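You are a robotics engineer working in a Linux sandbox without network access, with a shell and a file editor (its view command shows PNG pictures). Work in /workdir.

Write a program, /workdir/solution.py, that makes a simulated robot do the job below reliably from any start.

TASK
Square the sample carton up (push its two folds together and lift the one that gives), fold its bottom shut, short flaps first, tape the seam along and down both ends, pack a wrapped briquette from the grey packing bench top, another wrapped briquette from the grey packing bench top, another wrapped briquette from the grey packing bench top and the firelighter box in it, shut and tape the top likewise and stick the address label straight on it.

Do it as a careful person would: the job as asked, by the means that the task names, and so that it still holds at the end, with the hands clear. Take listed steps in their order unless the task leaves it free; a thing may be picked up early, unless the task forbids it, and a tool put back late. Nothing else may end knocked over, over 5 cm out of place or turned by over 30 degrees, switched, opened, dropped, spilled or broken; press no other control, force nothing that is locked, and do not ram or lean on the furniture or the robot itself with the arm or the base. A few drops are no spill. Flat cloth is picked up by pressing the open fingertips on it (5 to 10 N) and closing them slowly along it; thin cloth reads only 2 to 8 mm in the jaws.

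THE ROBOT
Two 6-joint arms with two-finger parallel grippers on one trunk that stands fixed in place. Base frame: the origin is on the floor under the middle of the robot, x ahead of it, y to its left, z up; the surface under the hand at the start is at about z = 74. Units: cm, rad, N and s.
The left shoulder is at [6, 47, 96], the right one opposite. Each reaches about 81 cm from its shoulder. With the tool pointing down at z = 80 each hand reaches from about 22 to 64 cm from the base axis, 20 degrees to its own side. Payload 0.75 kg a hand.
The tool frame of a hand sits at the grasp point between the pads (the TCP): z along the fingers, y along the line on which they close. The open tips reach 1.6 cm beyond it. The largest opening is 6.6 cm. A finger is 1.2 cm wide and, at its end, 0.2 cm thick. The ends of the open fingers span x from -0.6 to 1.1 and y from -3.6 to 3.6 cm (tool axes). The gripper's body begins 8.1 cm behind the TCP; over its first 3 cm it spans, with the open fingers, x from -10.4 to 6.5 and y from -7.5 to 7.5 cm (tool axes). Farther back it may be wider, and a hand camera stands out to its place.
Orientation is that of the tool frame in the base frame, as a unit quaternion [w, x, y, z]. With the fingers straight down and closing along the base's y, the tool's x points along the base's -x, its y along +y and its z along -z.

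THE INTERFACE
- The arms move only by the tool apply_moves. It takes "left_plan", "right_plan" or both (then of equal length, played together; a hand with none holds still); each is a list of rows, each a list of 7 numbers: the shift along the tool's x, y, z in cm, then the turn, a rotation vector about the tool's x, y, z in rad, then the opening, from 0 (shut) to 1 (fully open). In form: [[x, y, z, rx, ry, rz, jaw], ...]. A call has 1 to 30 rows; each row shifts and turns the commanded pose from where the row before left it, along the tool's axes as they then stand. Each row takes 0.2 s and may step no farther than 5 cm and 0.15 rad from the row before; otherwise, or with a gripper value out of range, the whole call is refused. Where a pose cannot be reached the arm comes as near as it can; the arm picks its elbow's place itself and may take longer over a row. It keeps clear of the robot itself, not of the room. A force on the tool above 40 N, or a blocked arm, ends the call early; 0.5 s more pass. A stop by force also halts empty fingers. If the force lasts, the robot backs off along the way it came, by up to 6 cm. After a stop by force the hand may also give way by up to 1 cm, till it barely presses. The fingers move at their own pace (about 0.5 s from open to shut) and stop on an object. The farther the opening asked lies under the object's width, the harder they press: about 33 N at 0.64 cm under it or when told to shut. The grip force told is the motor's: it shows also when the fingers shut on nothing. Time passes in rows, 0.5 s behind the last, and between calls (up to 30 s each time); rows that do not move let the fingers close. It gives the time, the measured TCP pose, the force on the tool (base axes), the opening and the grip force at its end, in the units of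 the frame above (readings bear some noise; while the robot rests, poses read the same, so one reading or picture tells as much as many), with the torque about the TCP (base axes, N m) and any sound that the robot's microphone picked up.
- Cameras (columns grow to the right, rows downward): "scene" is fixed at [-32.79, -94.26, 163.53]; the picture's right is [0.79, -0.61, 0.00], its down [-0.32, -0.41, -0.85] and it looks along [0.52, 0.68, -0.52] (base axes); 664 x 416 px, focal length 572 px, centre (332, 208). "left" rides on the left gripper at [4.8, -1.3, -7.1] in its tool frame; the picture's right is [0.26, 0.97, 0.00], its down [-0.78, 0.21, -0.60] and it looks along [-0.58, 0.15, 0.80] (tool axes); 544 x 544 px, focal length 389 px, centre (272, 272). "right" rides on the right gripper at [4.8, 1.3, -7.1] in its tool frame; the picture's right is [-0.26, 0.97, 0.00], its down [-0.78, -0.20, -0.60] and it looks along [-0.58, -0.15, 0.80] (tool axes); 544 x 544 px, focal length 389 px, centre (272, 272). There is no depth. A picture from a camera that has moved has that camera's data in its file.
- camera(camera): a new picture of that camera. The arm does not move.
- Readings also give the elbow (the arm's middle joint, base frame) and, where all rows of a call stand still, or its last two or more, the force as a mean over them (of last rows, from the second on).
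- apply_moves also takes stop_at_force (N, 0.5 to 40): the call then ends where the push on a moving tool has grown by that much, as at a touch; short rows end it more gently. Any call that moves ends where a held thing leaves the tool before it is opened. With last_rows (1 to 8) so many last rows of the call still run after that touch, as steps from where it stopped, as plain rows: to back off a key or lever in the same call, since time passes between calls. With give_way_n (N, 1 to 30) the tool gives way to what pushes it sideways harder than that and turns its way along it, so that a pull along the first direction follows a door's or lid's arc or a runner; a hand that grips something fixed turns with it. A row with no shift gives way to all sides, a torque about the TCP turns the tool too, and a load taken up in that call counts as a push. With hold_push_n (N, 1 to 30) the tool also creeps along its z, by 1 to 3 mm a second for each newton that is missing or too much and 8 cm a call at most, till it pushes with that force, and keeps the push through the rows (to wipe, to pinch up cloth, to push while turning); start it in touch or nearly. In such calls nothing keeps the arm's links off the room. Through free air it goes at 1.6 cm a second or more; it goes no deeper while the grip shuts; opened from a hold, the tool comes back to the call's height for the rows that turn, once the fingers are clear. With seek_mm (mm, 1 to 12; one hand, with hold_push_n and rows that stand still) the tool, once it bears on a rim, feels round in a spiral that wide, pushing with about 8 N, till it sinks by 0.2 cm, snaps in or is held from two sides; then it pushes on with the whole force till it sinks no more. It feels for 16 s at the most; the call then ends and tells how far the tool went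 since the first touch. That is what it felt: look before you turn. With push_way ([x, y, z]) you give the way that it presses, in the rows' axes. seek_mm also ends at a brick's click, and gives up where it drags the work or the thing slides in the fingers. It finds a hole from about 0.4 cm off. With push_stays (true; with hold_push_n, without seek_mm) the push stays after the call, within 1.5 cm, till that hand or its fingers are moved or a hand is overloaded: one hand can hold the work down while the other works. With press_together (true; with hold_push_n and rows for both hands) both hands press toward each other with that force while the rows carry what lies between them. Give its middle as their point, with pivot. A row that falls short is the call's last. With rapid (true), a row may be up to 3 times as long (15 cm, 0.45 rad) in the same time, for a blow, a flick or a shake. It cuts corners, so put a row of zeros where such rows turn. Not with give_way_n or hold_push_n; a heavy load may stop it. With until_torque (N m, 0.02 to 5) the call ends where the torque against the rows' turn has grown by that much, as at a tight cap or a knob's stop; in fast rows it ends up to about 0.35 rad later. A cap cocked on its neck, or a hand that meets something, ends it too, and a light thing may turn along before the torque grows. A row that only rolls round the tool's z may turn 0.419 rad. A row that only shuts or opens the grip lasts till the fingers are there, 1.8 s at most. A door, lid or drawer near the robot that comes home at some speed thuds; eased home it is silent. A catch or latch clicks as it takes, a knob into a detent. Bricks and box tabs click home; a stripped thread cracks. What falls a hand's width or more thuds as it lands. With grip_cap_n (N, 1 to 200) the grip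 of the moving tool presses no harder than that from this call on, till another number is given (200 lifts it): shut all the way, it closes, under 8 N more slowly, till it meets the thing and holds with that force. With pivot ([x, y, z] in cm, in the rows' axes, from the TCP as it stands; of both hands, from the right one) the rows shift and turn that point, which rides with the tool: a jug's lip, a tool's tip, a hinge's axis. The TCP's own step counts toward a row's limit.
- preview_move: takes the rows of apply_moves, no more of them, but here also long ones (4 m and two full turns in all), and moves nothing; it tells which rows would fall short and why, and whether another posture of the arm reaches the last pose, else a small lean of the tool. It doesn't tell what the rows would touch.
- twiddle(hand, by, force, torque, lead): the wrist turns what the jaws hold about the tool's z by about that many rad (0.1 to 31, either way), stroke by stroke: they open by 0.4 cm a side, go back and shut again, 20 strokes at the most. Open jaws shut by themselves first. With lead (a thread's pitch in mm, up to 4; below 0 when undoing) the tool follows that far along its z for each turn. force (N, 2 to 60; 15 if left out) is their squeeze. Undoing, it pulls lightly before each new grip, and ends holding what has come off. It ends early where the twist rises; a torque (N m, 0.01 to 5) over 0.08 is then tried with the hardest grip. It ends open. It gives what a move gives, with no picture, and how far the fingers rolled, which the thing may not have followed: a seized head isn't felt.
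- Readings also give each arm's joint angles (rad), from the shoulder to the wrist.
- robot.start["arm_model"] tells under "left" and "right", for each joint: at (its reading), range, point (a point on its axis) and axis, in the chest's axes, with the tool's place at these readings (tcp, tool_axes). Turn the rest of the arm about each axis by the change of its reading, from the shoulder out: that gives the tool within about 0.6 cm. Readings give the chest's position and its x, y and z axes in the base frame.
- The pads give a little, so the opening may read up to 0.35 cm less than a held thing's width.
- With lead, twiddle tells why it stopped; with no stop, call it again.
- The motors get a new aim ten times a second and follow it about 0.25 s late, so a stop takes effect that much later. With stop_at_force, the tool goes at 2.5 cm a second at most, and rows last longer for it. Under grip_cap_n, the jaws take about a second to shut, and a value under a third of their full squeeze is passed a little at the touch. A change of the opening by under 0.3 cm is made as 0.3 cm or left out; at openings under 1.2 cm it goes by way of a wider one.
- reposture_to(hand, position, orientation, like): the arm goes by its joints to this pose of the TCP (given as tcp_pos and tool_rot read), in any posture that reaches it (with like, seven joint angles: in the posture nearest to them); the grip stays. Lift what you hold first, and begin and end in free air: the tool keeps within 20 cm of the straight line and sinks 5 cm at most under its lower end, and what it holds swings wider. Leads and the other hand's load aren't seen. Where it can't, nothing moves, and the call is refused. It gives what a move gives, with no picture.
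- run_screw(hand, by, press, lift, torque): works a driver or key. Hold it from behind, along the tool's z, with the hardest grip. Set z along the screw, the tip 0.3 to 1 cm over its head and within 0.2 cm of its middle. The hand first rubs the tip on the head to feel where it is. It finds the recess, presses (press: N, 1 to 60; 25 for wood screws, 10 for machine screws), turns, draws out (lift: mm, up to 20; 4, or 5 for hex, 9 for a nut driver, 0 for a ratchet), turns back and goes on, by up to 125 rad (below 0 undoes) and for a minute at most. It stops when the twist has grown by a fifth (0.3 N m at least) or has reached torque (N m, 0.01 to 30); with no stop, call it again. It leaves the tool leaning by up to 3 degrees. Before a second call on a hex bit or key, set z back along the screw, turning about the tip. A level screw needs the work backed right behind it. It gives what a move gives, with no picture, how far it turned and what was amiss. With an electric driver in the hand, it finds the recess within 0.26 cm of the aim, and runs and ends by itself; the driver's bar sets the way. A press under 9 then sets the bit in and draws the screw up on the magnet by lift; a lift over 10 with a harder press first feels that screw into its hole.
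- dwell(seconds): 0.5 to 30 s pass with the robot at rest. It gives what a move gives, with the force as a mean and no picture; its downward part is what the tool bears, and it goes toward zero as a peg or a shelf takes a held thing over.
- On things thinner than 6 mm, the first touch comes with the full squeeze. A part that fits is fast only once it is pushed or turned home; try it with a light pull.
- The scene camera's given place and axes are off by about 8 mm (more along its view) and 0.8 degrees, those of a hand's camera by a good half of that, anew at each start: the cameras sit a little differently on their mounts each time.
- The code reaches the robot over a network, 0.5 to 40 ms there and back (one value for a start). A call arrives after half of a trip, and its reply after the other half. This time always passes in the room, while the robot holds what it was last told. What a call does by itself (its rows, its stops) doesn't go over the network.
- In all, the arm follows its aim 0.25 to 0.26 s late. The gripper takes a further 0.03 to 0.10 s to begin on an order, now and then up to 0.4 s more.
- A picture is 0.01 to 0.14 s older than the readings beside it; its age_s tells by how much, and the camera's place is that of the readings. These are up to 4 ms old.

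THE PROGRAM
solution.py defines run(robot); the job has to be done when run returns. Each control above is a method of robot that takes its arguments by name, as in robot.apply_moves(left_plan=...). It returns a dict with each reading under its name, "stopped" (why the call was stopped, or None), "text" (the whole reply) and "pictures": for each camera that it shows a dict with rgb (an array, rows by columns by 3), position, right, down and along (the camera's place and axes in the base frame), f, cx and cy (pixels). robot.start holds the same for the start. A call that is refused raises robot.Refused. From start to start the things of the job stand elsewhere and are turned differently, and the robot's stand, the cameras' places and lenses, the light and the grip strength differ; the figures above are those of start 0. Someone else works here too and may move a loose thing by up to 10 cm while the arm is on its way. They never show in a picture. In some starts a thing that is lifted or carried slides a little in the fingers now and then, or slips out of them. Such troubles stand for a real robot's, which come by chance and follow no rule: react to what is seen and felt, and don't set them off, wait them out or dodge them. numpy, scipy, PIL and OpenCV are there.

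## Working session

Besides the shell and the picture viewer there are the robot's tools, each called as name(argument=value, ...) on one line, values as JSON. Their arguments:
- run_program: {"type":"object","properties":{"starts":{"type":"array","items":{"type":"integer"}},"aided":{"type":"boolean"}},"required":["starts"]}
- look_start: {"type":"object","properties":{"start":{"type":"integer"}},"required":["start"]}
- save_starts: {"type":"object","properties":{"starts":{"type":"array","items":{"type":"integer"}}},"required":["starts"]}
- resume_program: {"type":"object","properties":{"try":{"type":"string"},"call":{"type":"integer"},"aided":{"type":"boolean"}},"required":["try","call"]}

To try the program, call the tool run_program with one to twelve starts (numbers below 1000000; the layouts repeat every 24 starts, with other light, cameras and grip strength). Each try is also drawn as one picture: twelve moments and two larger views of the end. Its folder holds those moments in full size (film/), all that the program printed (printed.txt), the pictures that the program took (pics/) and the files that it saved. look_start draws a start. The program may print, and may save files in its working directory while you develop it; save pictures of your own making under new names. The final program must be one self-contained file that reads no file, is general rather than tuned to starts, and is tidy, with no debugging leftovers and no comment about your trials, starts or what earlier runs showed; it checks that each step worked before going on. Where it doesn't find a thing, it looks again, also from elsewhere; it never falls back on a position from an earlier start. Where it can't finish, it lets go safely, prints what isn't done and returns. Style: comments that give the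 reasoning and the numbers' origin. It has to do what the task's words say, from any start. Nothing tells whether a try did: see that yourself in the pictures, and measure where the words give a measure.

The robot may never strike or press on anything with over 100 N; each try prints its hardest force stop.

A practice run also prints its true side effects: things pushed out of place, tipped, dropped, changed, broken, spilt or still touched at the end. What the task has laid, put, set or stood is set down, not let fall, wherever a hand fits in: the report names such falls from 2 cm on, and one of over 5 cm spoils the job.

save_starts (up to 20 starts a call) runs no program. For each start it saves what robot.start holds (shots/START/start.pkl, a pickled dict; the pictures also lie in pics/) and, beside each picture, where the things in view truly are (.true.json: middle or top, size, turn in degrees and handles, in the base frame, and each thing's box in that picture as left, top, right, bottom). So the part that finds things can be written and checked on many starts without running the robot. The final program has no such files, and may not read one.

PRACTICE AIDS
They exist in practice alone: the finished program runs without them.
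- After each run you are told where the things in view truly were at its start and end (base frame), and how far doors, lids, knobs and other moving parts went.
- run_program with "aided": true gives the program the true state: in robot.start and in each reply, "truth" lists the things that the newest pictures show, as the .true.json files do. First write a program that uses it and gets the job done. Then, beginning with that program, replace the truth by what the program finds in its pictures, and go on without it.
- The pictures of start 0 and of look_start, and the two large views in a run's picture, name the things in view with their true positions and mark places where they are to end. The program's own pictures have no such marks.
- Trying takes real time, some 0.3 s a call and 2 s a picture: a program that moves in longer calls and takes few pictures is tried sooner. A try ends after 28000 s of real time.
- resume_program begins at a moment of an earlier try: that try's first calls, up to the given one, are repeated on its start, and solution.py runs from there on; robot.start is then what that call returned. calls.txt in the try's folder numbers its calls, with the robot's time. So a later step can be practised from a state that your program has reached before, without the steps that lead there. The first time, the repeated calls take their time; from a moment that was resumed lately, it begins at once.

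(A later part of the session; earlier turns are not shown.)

```bash
cd /workdir && ls && ls src2 exp && wc -l src2/* && cat src2/a_geom.py src2/b_arm.py
```

```text
build.py
calfit.py
calfit2.py
d2.py
dev.py
dry.py
dry0.py
exp
go
mk.py
mont.py
pics
py
runs
servo.py
shots
show.py
solution.py
src
src2
src2_old
start0
tmp
exp:
a1.py
a2.py
c.py
cal.py
f1.py
f2.py
f3.py
f4.py
g1.py
grip.py
gun.py
l1.py
l2.py
r1.py
s3.py
s4.py
s5.py
sq.py
sq2.py
sv.py
t1.py
t2.py
t3.py
t4.py
t5.py
t6.py
t7.py
u1.py
u2.py
v1.py
v2.py
v3.py
v4.py
v5.py
v6.py
v7.py
v8.py
v9.py
w.py

src2:
a_geom.py
b_arm.py
c_bot.py
d_things.py
e_view.py
f_find.py
g_look.py
z_dev.py
  127 src2/a_geom.py
  176 src2/b_arm.py
  274 src2/c_bot.py
   66 src2/d_things.py
  187 src2/e_view.py
  160 src2/f_find.py
  146 src2/g_look.py
   65 src2/z_dev.py
 1201 total
import contextlib
import copy
import itertools
import math
import re

import cv2
import numpy as np
from scipy.interpolate import interp1d
from scipy.ndimage import gaussian_filter1d, minimum_filter1d
from scipy.spatial.transform import Rotation

# ----------------------------------------------------------------------------------------------
# Geometry. Lengths are in cm; angles are in rad unless a function says degrees.
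# ----------------------------------------------------------------------------------------------

X, Y, Z = np.eye(3)
HANDS = ("left", "right")
OTHER = {"left": "right", "right": "left"}
BENCH = 74.0  # height of the bench top, from the task


class Trouble(Exception):
    """A step cannot be done, or its check failed."""


def vec(*values):
    return np.array(values, float)


def norm(v):
    return np.linalg.norm(v, axis=-1)


def unit(v):
    v = np.asarray(v, float)
    return v / np.linalg.norm(v, axis=-1, keepdims=True)


def cos(degrees):
    return np.cos(np.radians(degrees))


def sin(degrees):
    return np.sin(np.radians(degrees))


def heading(degrees):
    return vec(cos(degrees), sin(degrees), 0)


def bearing(v):
    """Direction of v on the bench, in degrees."""
    return math.degrees(math.atan2(v[1], v[0]))


def rot(v):
    return cv2.Rodrigues(np.asarray(v, float))[0]


def about(axis, degrees):
    return rot(axis * math.radians(degrees))


def rotvec(R):
    return Rotation.from_matrix(R).as_rotvec()


def axes(z, x=None, y=None):
    """The rotation with this z axis whose x (or y) axis is nearest to the one given."""
    z = unit(z)
    y = np.cross(z, x) if y is None else np.asarray(y, float)
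    y = unit(y - z * (y @ z))
    return np.column_stack([np.cross(y, z), y, z])


class Pose:
    """A frame: origin p and axes R. pose @ thing takes a pose or points to the outer frame."""

    def __init__(self, p=(0, 0, 0), R=np.eye(3)):
        self.p, self.R = np.array(p, float), np.array(R, float)
        self.x, self.y, self.z = self.R.T

    def __matmul__(self, thing):
        if isinstance(thing, Pose):
            return Pose(self.p + self.R @ thing.p, self.R @ thing.R)
        return self.p + np.asarray(thing, float) @ self.R.T

    def __add__(self, shift):
        return Pose(self.p + shift, self.R)

    def __sub__(self, shift):
        return Pose(self.p - shift, self.R)

    def inv(self):
        return Pose(-self.p @ self.R, self.R.T)

    def back(self, distance):
        return self + -distance * self.z

    def turned(self, R, centre):
        return Pose(centre + R @ (self.p - centre), R @ self.R)


def flat(p, degrees, z=BENCH):
    """An upright frame at height z whose x axis has the given bearing."""
    return Pose((p[0], p[1], z), about(Z, degrees))


def placed(R, local, point):
    """The pose with axes R whose own point `local` lies at `point`."""
    return Pose(point - R @ local, R)


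def block(frame, low, high):
    """A box, as (pose of its middle, half sizes), from two opposite corners in a frame."""
    low, high = np.array(low, float), np.array(high, float)
    return Pose(frame @ ((low + high) / 2), frame.R), np.abs(high - low) / 2


def box_distance(points, boxes):
    """Signed distance from each point to the nearest of the boxes."""
    nearest = np.full(points.shape[:-1], 99.0)
    for frame, half in boxes:
        d = np.abs((points - frame.p) @ frame.R) - half
        nearest = np.minimum(nearest, norm(np.maximum(d, 0)) + np.minimum(d.max(-1), 0))
    return nearest


# ----------------------------------------------------------------------------------------------
# One arm: kinematics, joint errors and a hull of spheres
# ----------------------------------------------------------------------------------------------

# Link lengths, the elbow's offset angle and the joint ranges are those of
# robot.start["arm_model"]. Its third joint is fixed, which leaves six.
UPPER_ARM, FOREARM, HAND, ELBOW_OFFSET = 30.585, 30.0, 19.97, 0.1959
JOINT_LOW = vec(-3.054, -1.815, 0.035, -3.054, -1.832, -3.054)
JOINT_HIGH = vec(3.054, 1.2217, 3.106, 3.054, 2.199, 3.054)
OPEN = 6.6  # widest opening of the jaws

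# The servos stop short by a dead band and sag under the arm's weight. Both were fitted to the
# difference between commanded and read joint angles in free air, and are added to each command.
DEAD_BAND = np.radians([0.12, 0.53, 0.42, 0.18, 0.18, 0.15])
SAG_PER_NM = np.radians([0, 0.15, 0.13, 0.5, 0.3, 0])
# Under a push they give way like springs (fitted to the torque readings). A hand presses with a
# chosen force, and stays in place, when its command lies that much beyond what it touches.
GIVE_PER_NM = np.radians([0.8, 0.2, 0.25, 0.9, 0.45, 5.0])

# Spheres (x, y, z, radius) round the gripper in the tool frame, measured in pictures that one
# hand took of the other. A finger's y counts outward from its pad.
FINGER = vec((.25, .1, 1.15, .5), (.2, .5, -.3, .9), (.9, 1.2, -2.3, 1), (-.8, 1.2, -2.3, 1),
             (1.8, 1.55, -4.5, 1.2), (-1.7, 1.55, -4.5, 1.2))
BODY = vec(*[(0, y, -8.4, 1.8) for y in (-6.2, -3.7, -1.2, 1.2, 3.7, 6.2)],  # rail
           *[(x, y, z, 1.9) for x, z in ((-10, -11), (-7.6, -11.9)) for y in (-.8, .8)],  # mount
           (-5, 0, -12, 1.6), (-1.2, 0, -11.3, 3), (0, 0, -15.5, 3.8), (0, 0, -20, 3.6))  # motors
TOOL_IN_WRIST = np.column_stack([-Z, Y, X])


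def spin(axis, angles):
    """Rotations about a coordinate axis (0, 1 or 2), one for each angle."""
    i, j = (axis + 1) % 3, (axis + 2) % 3
    R = np.zeros((len(angles), 3, 3))
    R[:, axis, axis] = 1
    R[:, i, i] = R[:, j, j] = np.cos(angles)
    R[:, j, i] = np.sin(angles)
    R[:, i, j] = -R[:, j, i]
    return R


class Arm:
    """Joint angles are always the motors' readings; poses are true ones, as far as calibrated."""

    def __init__(self, hand):
        self.hand = hand
        self.side = 1.0 if hand == "left" else -1.0
        self.sign = vec(-self.side, 1, 1, -self.side, 1, -self.side)  # the left arm is mirrored
        self.shoulder = vec(6, 47 * self.side, 96)
        self.offset = np.zeros(6)  # true joint angles less the readings
        self.shift = np.zeros(3)  # true place of the shoulder less the given one
        self.mount = self.camera = None  # the camera's given and true pose in the tool frame
        self.cast = np.zeros(2)  # how warm and how red the grey bench looks to that camera
        self.q = None  # where the arm was last sent
        self.gap = OPEN  # the opening last asked for
        self.load = np.zeros((0, 4))  # spheres round what the hand holds, in the tool frame
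        self.push = np.zeros(6)  # the force (N) and torque (N cm) it was last told to exert
        self.sent = None  # the pose the robot has as its command
        self.trend = np.zeros(6)  # each joint's last direction, for the dead band

    def chain(self, Q, true=True):
        """TCP, tool axes, joint centres (shoulder, elbow, wrist) and joint axes for rows of Q."""
        a = (np.atleast_2d(Q) + self.offset * true) * self.sign
        shoulder = np.tile(self.shoulder + self.shift * true, (len(a), 1))
        waist = spin(2, a[:, 0])
        elbow = shoulder + UPPER_ARM * (waist @ spin(1, a[:, 1] + ELBOW_OFFSET))[:, :, 2]
        fore = waist @ spin(1, a[:, 1] + a[:, 2] - np.pi / 2) @ spin(0, a[:, 3])
        wrist = elbow + FOREARM * fore[:, :, 0]
        R = fore @ spin(1, a[:, 4]) @ spin(0, a[:, 5]) @ TOOL_IN_WRIST
        joint_axes = np.stack([waist[:, :, 2], waist[:, :, 1], waist[:, :, 1], fore[:, :, 0],
                               fore[:, :, 1], R[:, :, 2]], 1) * self.sign[:, None]
        return wrist + HAND * R[:, :, 2], R, (shoulder, elbow, wrist), joint_axes

    def tool(self, q=None, true=True):
        p, R = self.chain(self.q if q is None else q, true)[:2]
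        return Pose(p[0], R[0])

    def sag(self, q, push=np.zeros(6)):
        """How far each joint gives under a push and the links' weights (kg, of a ViperX 300)."""
        p, R, centres, joint_axes = self.chain(q, False)
        (s, e, w), z = [c[0] for c in centres], R[0, :, 2]
        joints, torque = np.array([s, s, e, w, w, w]), np.zeros(6)
        links = ((.79, s + .68 * (e - s)), (.32, e + .35 * (w - e)), (.41, e + .84 * (w - e)),
                 (.115, w + 4.7 * z), (.6, w + 11 * z))
        for n, (mass, centre) in enumerate(links, 2):
            torque[:n] += mass * .0981 * np.cross(centre - joints[:n], joint_axes[0, :n])[:, 2]
        pushing = ((np.cross(p - joints, push[:3]) + push[3:]) * joint_axes[0]).sum(1) / 100
        return SAG_PER_NM * torque - GIVE_PER_NM * pushing

    def solve(self, P, R, roll=None, flip=1):
        """Joint angles along the tool places P and axes R, without a jump of the wrist.

        The forearm's roll goes on from `roll`, else `flip` picks one of the two wrist postures.
        Where the wrist is nearly straight the roll follows only in part: an exact answer
        would spin it round for the sake of a degree.
        """
        z = R[:, :, 2]
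        for _ in range(2):
            w = P - HAND * z - self.shoulder - self.shift
            d = np.clip(norm(w), 1, UPPER_ARM + FOREARM - 1e-6)
            slope = np.arctan2(np.hypot(w[:, 0], w[:, 1]), w[:, 2])
            upper = slope - np.arccos((UPPER_ARM**2 + d * d - FOREARM**2) / (2 * UPPER_ARM * d))
            lower = slope + np.arccos((FOREARM**2 + d * d - UPPER_ARM**2) / (2 * FOREARM * d))
            waist = np.arctan2(w[:, 1], w[:, 0])
            fore = spin(2, waist) @ spin(1, lower - np.pi / 2)
            M = fore.transpose(0, 2, 1) @ R @ TOOL_IN_WRIST.T
            exact = np.arctan2(flip * M[:, 1, 0], -flip * M[:, 2, 0])
            now = exact[0] if roll is None else (roll + self.offset[3]) * self.sign[3]
            rolls = np.zeros(len(P))
            for i, bent in enumerate(1 - M[:, 0, 0] ** 2):
                now += ((exact[i] - now + np.pi / 2) % np.pi - np.pi / 2) * min(1, bent / .12**2)
                rolls[i] = now
            pitch = np.arctan2(M[:, 1, 0] * np.sin(rolls) - M[:, 2, 0] * np.cos(rolls), M[:, 0, 0])
            wrist = spin(0, rolls) @ spin(1, pitch)
            z = (fore @ wrist)[:, :, 0]
        rest = wrist.transpose(0, 2, 1) @ M
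        twist = np.unwrap(np.arctan2(rest[:, 2, 1] - rest[:, 1, 2], rest[:, 1, 1] + rest[:, 2, 2]))
        upper -= ELBOW_OFFSET
        angles = np.column_stack([waist, upper, lower - upper, rolls, pitch, twist])
        return angles * self.sign - self.offset

    def spheres(self, Q, gap):
        """Centres (rows of Q, spheres, 3) and radii: the fingers, the body, the arm, the load."""
        p, R, (shoulder, elbow, wrist), _ = self.chain(Q)
        lens = vec((5.2, -1.4 * self.side, -8, 1.3))
        parts = np.vstack([FINGER, FINGER * vec(1, -1, 1, 1), BODY, lens, self.load])
        local = np.tile(parts[:, :3], (len(p), 1, 1))
        local[:, :FINGERS, 1] += np.reshape(gap, (-1, 1)) / 2 * np.sign(parts[:FINGERS, 1])
        centres = p[:, None] + local @ R.transpose(0, 2, 1)
        links = [elbow + t * (wrist - elbow) for t in (0, .2, .4, .55, .7, .85)]
        links += [shoulder + t * (elbow - shoulder) for t in (.6, .8)]
        n = len(parts) - len(self.load)
        return (np.concatenate([centres[:, :n], np.stack(links, 1), centres[:, n:]], 1),
                np.r_[parts[:n, 3], np.full(len(links), 3.4), parts[n:, 3]])


FINGERS = 2 * len(FINGER)  # so many of an arm's spheres are the fingers'


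def joint_room(Q):
    """Least angle left to a joint's end. The elbow's is 0.3 rad short of the stretched arm."""
    low = JOINT_LOW.copy()
    low[2] = ELBOW_OFFSET + 0.3
    return np.minimum(Q - low, JOINT_HIGH - Q).min()


def wrist_room(Q):
    """A nearly straight wrist counts as little room (cm), a forearm that has to spin as none."""
    spinning = np.abs(np.diff(Q[:, 3])).max(initial=0)
    return min(0.6 + 5 * np.abs(Q[:, 4]).min(), 6 * (0.75 - spinning))


class Aim:
    """A point of a hand's way: its pose, its opening (None: as before) and the force it exerts."""

    def __init__(self, pose, gap=None, force=(0, 0, 0), at=(0, 0, 0)):
        self.pose, self.gap = pose, gap
        self.push = np.r_[force, np.cross(pose.R @ at, force)]


def interpolate(ways, step, turn):
    """Cut lists of aims, one for each hand and played together, into rows: P, R, gaps, pushes."""
    count = max(len(way) for way in ways.values())
    ways = {hand: way + way[-1:] * (count - len(way)) for hand, way in ways.items()}
    rows = {hand: [(a.pose.p, a.pose.R, a.gap, a.push)] for hand, (a, *_) in ways.items()}
    for k in range(1, count):
        legs = {hand: (b.pose.p - a.pose.p, rotvec(a.pose.R.T @ b.pose.R), b.push - a.push)
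                for hand, way in ways.items() for a, b in [way[k - 1:k + 1]]}
        n = max(1, *(math.ceil(max(norm(d) / step, norm(v) / turn, norm(f[:3]) / 3))
                     for d, v, f in legs.values()))
        for hand, (d, v, f) in legs.items():
            a, b = ways[hand][k - 1:k + 1]
            rows[hand] += [(a.pose.p + d * t, a.pose.R @ rot(v * t), b.gap, a.push + f * t)
                           for t in np.arange(1, n + 1) / n]
    return {hand: [np.array(column) for column in zip(*rows[hand])] for hand in ways}
```

```bash
cd /workdir && cat src2/c_bot.py src2/d_things.py
```

```text
# ----------------------------------------------------------------------------------------------
# Both arms: checked moves among the known things
# ----------------------------------------------------------------------------------------------

# The robot's own plate (front edge and top triangulated from hand pictures), the arms' feet on
# it, and the camera pole.
ROBOT_BODY = [block(Pose(), (-30, -62, 70), (17.7, 62, 83.6)),
              block(Pose(), (-2, 39, 83), (14, 55, 93)), block(Pose(), (-2, -55, 83), (14, -39, 93)),
              block(Pose(), (1, 42, 93), (11, 52, 101)), block(Pose(), (1, -52, 93), (11, -42, 101)),
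              block(Pose(), (-30, -8, 83), (-6, 8, 170))]


class Mover:
    def __init__(self, robot):
        self.robot, self.reply = robot, robot.start
        self.arms = {hand: Arm(hand) for hand in HANDS}
        self.world = {"bench": [block(Pose(), (0, -150, 0), (150, 150, BENCH))], "robot": ROBOT_BODY}
        self.heard = ""  # the sounds of the last move
        self.random = np.random.default_rng(0)

    # -- readings

    def joints(self, hand):
        return np.delete(np.array(self.reply[hand + "_joint angles"], float), 2)

    def where(self, hand):
        return self.arms[hand].tool(self.joints(hand))

    def aim(self, hand):
        return self.arms[hand].tool()

    def opening(self, hand):
        return self.reply[hand + "_finger_gap"]

    # -- commands

    def settle(self, hand, q=None, push=np.zeros(6)):
        """Send the arm to q (or where it is) by an absolute command, so that its aim is known."""
        arm = self.arms[hand]
        q = self.joints(hand) if q is None else q
        command = q - arm.sag(q, push)
        pose = arm.tool(command, true=False)
        x, y, z, w = Rotation.from_matrix(pose.R).as_quat()
        self.reply = self.robot.reposture_to(hand=hand, position=pose.p.tolist(),
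                                             orientation=[w, x, y, z],
                                             like=np.insert(command, 2, 0).tolist())
        arm.q, arm.push, arm.sent, arm.trend = q, push, pose, np.zeros(6)

    def play(self, paths, rest=0):
        """Run {hand: (joint rows, gaps, pushes)} and then `rest` still rows."""
        first, count = 0, max(len(path[0]) for path in paths.values()) + rest
        self.heard = ""
        while first < count:
            plans = {}
            for hand, (Q, gaps, pushes) in paths.items():
                arm, rows = self.arms[hand], []
                for i in np.minimum(np.arange(first, min(first + 30, count)), len(Q) - 1):
                    arm.trend = np.clip(arm.trend + (Q[i] - arm.q) / .003, -1, 1)
                    arm.q, arm.gap, arm.push = Q[i], float(gaps[i]), pushes[i]
                    command = arm.q - arm.sag(arm.q, arm.push) + DEAD_BAND * arm.trend
                    pose = arm.tool(command, true=False)
                    row, arm.sent = arm.sent.inv() @ pose, pose
                    rows.append([*row.p.tolist(), *rotvec(row.R).tolist(), arm.gap / OPEN])
                plans[hand + "_plan"] = rows
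            self.reply = self.robot.apply_moves(**plans)
            self.heard += str(self.reply.get("heard", ""))
            if self.reply["stopped"]:
                for hand, arm in self.arms.items():  # a stop makes both aim where they stand
                    arm.q, arm.push = self.joints(hand), np.zeros(6)
                    arm.sent = arm.tool(arm.q - arm.sag(arm.q), true=False)
                raise Trouble(self.reply["stopped"])
            # The robot gives up on a row that rolls a nearly straight wrist. Going there by the
            # joints gets past it.
            short = [re.search(r"\d+", str(note)) for key, note in self.reply.items()
                     if "out of reach" in key]
            first += int(short[0].group()) + 1 if short else 30
            for hand, (Q, _, pushes) in paths.items() if short else ():
                i = min(first, len(Q)) - 1
                self.settle(hand, Q[i], pushes[i])

    def aims(self, hand, way):
        """A way may be a pose, an aim or a list of them; a gap holds till the next is given."""
        gap, full = self.arms[hand].gap, []
        for point in way if isinstance(way, list) else [way]:
            point = copy.copy(point) if isinstance(point, Aim) else Aim(point)
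            gap = point.gap = gap if point.gap is None else point.gap
            full.append(point)
        return full

    def go(self, step=2.0, turn=0.1, rest=0, **ways):
        """Move in straight lines through the given aims, `step` cm and `turn` rad a row."""
        for hand, way in ways.items():
            ways[hand] = self.aims(hand, self.aim(hand)) + self.aims(hand, way)
            ways[hand][0].push = self.arms[hand].push
        paths, cuts = {}, 1
        for hand, (P, R, gaps, pushes) in interpolate(ways, step, turn).items():
            Q = self.arms[hand].solve(P, R, self.arms[hand].q[3])
            if joint_room(Q[1:]) < -0.2 or np.any((Q[1:] > JOINT_HIGH) | (Q[1:] < JOINT_LOW)):
                raise Trouble(f"the {hand} arm cannot reach along its way")
            paths[hand] = Q, gaps, pushes
            cuts = np.maximum(cuts, np.ceil(np.abs(np.diff(Q, axis=0)).max(1) / .2))
        times = np.r_[0, np.cumsum(cuts)]  # no joint is to turn by more than 0.2 rad in a row
        self.play({hand: [interp1d(times, column, axis=0)(np.arange(1, times[-1] + 1))
                          for column in path] for hand, path in paths.items()}, rest)

    def grip(self, hand, gap):
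        arm = self.arms[hand]
        self.play({hand: ([arm.q], [gap], [arm.push])}, rest=3)
        return self.opening(hand)

    # -- planning

    def hull(self, hand, Q=None, gaps=None):
        arm = self.arms[hand]
        gaps = self.opening(hand) if gaps is None or len(arm.load) else gaps
        return arm.spheres(arm.q if Q is None else Q, gaps)

    def clearance(self, hull, other=None, touch=(), poke=(), ignore=()):
        """For each row, the room round an arm.

        Fingers and load may meet the things in `touch`, the fingertips alone those in `poke`.
        """
        centres, radii = hull
        room, n = np.full(len(centres), 99.0), np.arange(len(radii))
        for name, boxes in self.world.items():
            if name not in ignore:
                part = ((n >= FINGERS) & (n < FINGERS + len(BODY) + 9) if name in touch else
                        (n != 0) & (n != len(FINGER)) if name in poke else n)
                room = np.minimum(room, (box_distance(centres[:, part], boxes) - radii[part]).min(1))
        if other is not None:
            apart = norm(centres[:, :, None] - other[0][:, None]) - radii[:, None] - other[1]
            room = np.minimum(room, apart.min((1, 2)) - 1)  # the robot keeps about 1 cm itself
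        return room

    def rate(self, ways, beat=-99.0, **kinds):
        """Least room (cm) along ways that are played together, and the joint angles along them.

        A joint's room counts as 1 cm for each 0.05 rad. Of equally good postures the one nearer
        to the present one wins. Ways that cannot `beat` a given room are not looked at in full.
        """
        rows = interpolate({hand: self.aims(hand, way) for hand, way in ways.items()}, 2.5, .2)
        room, paths = 99.0, {}
        for hand, (P, R, *_) in rows.items():
            arm = self.arms[hand]
            both = [arm.solve(P, R, flip=flip) for flip in (1, -1)]
            paths[hand] = max(both, key=lambda Q: min(joint_room(Q), .2) - .003 * norm(Q[0] - arm.q))
            room = min(room, 20 * joint_room(paths[hand]), wrist_room(paths[hand]))
        other = None
        for hand, Q in paths.items():
            if room > beat:
                hull = self.hull(hand, Q, rows[hand][2])
                room, other = min(room, self.clearance(hull, other, **kinds).min()), hull
        return room, paths

    def choose(self, what, options, make, enough=1.5, need=0.0, **kinds):
        """The first option whose ways, make(*option), have enough room, or else the roomiest."""
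        most, best = need, None
        for option in options:
            room = self.rate(make(*option), beat=most, **kinds)[0]
            if room > most:
                most, best = room, option
            if room >= enough:
                break
        if best is None:
            raise Trouble(f"there is no room to {what}")
        return best

    def choose_pair(self, what, options, make, enough=1.5, need=0.0, **kinds):
        """An option for each hand's way, make(hand, *option), such that the two go together."""
        options = list(options)
        good = [sorted(options, key=lambda o: -min(enough, self.rate({hand: make(hand, *o)}, need,
                                                                     **kinds)[0]))[:5]
                for hand in HANDS]
        pair = self.choose(what, itertools.product(*good),
                           lambda *two: {hand: make(hand, *o) for hand, o in zip(HANDS, two)},
                           enough, need, **kinds)
        return dict(zip(HANDS, pair))

    def route(self, hand, goal, gap, margin):
        """Postures from here to the goal, joined by clear straight lines in joint space."""
        start, other = self.arms[hand].q, self.hull(OTHER[hand])
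        ends = np.array([start, goal])
        tight = self.clearance(self.hull(hand, ends, gap), other) - .15

        def clear(a, b):
            Q = np.linspace(a, b, int(norm((b - a) * vec(55, 55, 45, 18, 25, 14)) / 2) + 2)
            # The robot is given poses, so it cannot be told to roll a straight wrist.
            if np.abs(Q[:, 4]).min() < .15 and abs(b[3] - a[3]) > abs(b[4] - a[4]) + .05:
                return False
            # Near its ends a route need only be as clear as they are.
            need = np.minimum(margin, (tight + 4 * norm(Q[:, None] - ends)).min(1))
            return bool((self.clearance(self.hull(hand, Q, gap), other) >= need).all())

        if clear(start, goal):
            return [start, goal]
        trees = [[start]], [[goal]]  # each entry is a route from that tree's root
        for n in range(500):
            # Detours begin small and lean upward (shoulder back), where the free air is.
            spread = min(1, .15 + n / 100)
            via = start + self.random.uniform() * (goal - start)
            via += spread * self.random.normal((0, -.4, -.2, 0, 0, 0), (.4, .35, .4, .8, .7, .8))
            via = np.clip(via, JOINT_LOW + vec(1.2, .5, .5, .1, .1, .1), JOINT_HIGH - .1)
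            joined = []
            for tree in trees:
                for branch in sorted(tree, key=lambda b: norm(b[-1] - via) + .2 * len(b))[:2]:
                    if clear(branch[-1], via):
                        tree.append(branch + [via])
                        joined.append(branch)
                        break
            if len(joined) == 2:
                points, k = joined[0] + [via] + joined[1][::-1], 1
                while k < len(points) - 1:
                    if clear(points[k - 1], points[k + 1]):
                        del points[k]
                    else:
                        k += 1
                return points
        raise Trouble(f"the {hand} arm finds no clear way")

    def travel(self, hand, goal, gap=None, margin=2.5, pace=1.0):
        """Go through free air to a posture, easing in and out so that the arm does not swing."""
        arm = self.arms[hand]
        gap = arm.gap if gap is None else gap
        points, rows = self.route(hand, goal, max(gap, self.opening(hand)), margin), []
            P, R = arm.chain(np.linspace(a, b, 21))[:2]
            turn = Rotation.from_matrix(R[:-1].transpose(0, 2, 1) @ R[1:]).magnitude().max()
            n = max(20 * norm(np.diff(P, axis=0)).max() / 4, 20 * turn / .125,
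                    np.abs(b - a).max() / .15)  # within a row's 5 cm and 0.15 rad
            steps = np.r_[.4, np.ones(math.ceil(max(n / pace - .8, 0))), .4]
            rows += [a + (b - a) * t for t in np.cumsum(steps) / steps.sum()]
        self.play({hand: (rows, [gap] * len(rows), np.zeros((len(rows), 6)))})
        if np.abs(self.joints(hand) - goal).max() > .05:
            self.settle(hand, goal)

    def retreat(self, hand):
        """Draw a hand straight out of a tight place, the way that gains most room."""
        here, other = self.aim(hand), self.hull(OTHER[hand])
        if self.clearance(self.hull(hand), other)[0] < 1:
            def gain(shift):
                path = self.arms[hand].solve(here.p + np.outer((.2, .5, 1), shift),
                                             np.array([here.R] * 3), self.arms[hand].q[3])
                room = self.clearance(self.hull(hand, path), other)
                return np.minimum(room, 2).sum() + min(0, 200 * joint_room(path))

            ways = [-here.z, Z, Z - here.z] + [Z + heading(b) for b in range(0, 360, 60)]
            self.go(**{hand: here + max(5 * unit(ways), key=gain)})

    def park(self, hand):
        self.retreat(hand)
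        self.travel(hand, vec(.25, -.3, 1.75, 0, 1.65, 0))  # high up, before its own shoulder

    def begin(self, ways):
        """Bring the hands to the first poses of their ways. An idle hand makes way."""
        paths = self.rate(ways, beat=99)[1]

        def room(hand):
            path = paths[hand] if len(ways) == 1 else paths[hand][0]
            return self.clearance(self.hull(hand, path), self.hull(OTHER[hand]), ignore=self.world).min()

        for n, hand in enumerate(sorted(ways, key=room, reverse=True)):
            if n == 0 and room(hand) < 4 and not self.arms[OTHER[hand]].push.any():
                self.park(OTHER[hand])
            self.retreat(hand)
            self.travel(hand, paths[hand][0], self.aims(hand, ways[hand])[0].gap)

    def follow(self, ways, **how):
        self.begin(ways)
        self.go(**{hand: way[1:] for hand, way in ways.items()}, **how)

    def wait(self, seconds):
        self.reply = self.robot.dwell(seconds=seconds)


# ----------------------------------------------------------------------------------------------
# The things of the job. Their sizes were measured in calibrated hand pictures.
# ----------------------------------------------------------------------------------------------

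LENGTH, WIDTH, BOARD = 22.0, 15.0, 0.3  # the carton's inside, and its card
LONG_HINGE, SHORT_HINGE = 5.1, 4.7  # from the middle of the walls to the flaps' creases
LID = 5.25  # and to the outside of the shut flaps
FLAP = 7.55
BOTTOM, TOP = -1, 1


class Carton:
    """x runs along the seams, z toward the top, from the middle. Walls 0 and 2 are the long ones.

    As the flat carton lies, wall 0 is on the bench and x points to the left fold.
    """

    def __init__(self, pose, skew):
        self.pose, self.skew = pose, skew  # skew: degrees between the walls at the two folds
        self.flaps = {end: np.zeros(4) for end in (BOTTOM, TOP)}  # degrees inward

    def wall(self, i):
        """The frame in the middle of a wall's inner face (y inward), and its half sizes."""
        a, b = LENGTH / 2 * X, WIDTH / 2 * heading(180 - self.skew)
        middle, along = ((-b, a), (a, b), (b, -a), (-a, -b))[i]
        frame = self.pose @ Pose(middle, axes(Z, x=along))
        return frame, norm(along), SHORT_HINGE if i % 2 else LONG_HINGE

    def flap(self, end, i, degrees=None):
        """The frame on a flap's crease: z out along the flap, y to its inner side."""
        frame, _, hinge = self.wall(i)
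        a = self.flaps[end][i] if degrees is None else degrees
        return frame @ Pose(end * hinge * Z, axes((0, sin(a), end * cos(a)), x=end * X))

    def panels(self):
        boxes = []
        for i in range(4):
            frame, half, hinge = self.wall(i)
            boxes.append(block(frame, (-half, -BOARD, -hinge), (half, 0, hinge)))
            boxes += [block(self.flap(end, i), (BOARD - half, -BOARD, 0), (half - BOARD, 0, FLAP))
                      for end in (BOTTOM, TOP)]
        return boxes

    def points(self):
        grid = vec(*itertools.product(np.linspace(-1, 1, 5), [0], (-1, 0, 1)))
        return np.vstack([frame @ (half * grid) for frame, half in self.panels()])

    def at(self, pose):
        other = copy.deepcopy(self)
        other.pose = pose
        return other

    def moved(self, shift, degrees):
        return self.at(Pose(self.pose.p + shift, about(Z, degrees) @ self.pose.R))

    @property
    def up(self):
        """The end that is uppermost, or 0 while the carton lies on a wall."""
        return round(self.pose.z[2])

    @property
    def lid(self):
        """The upright frame in the middle of the upper end's seam, once that is shut."""
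        return Pose(self.pose.p + LID * Z, axes(Z, x=self.pose.x))
```

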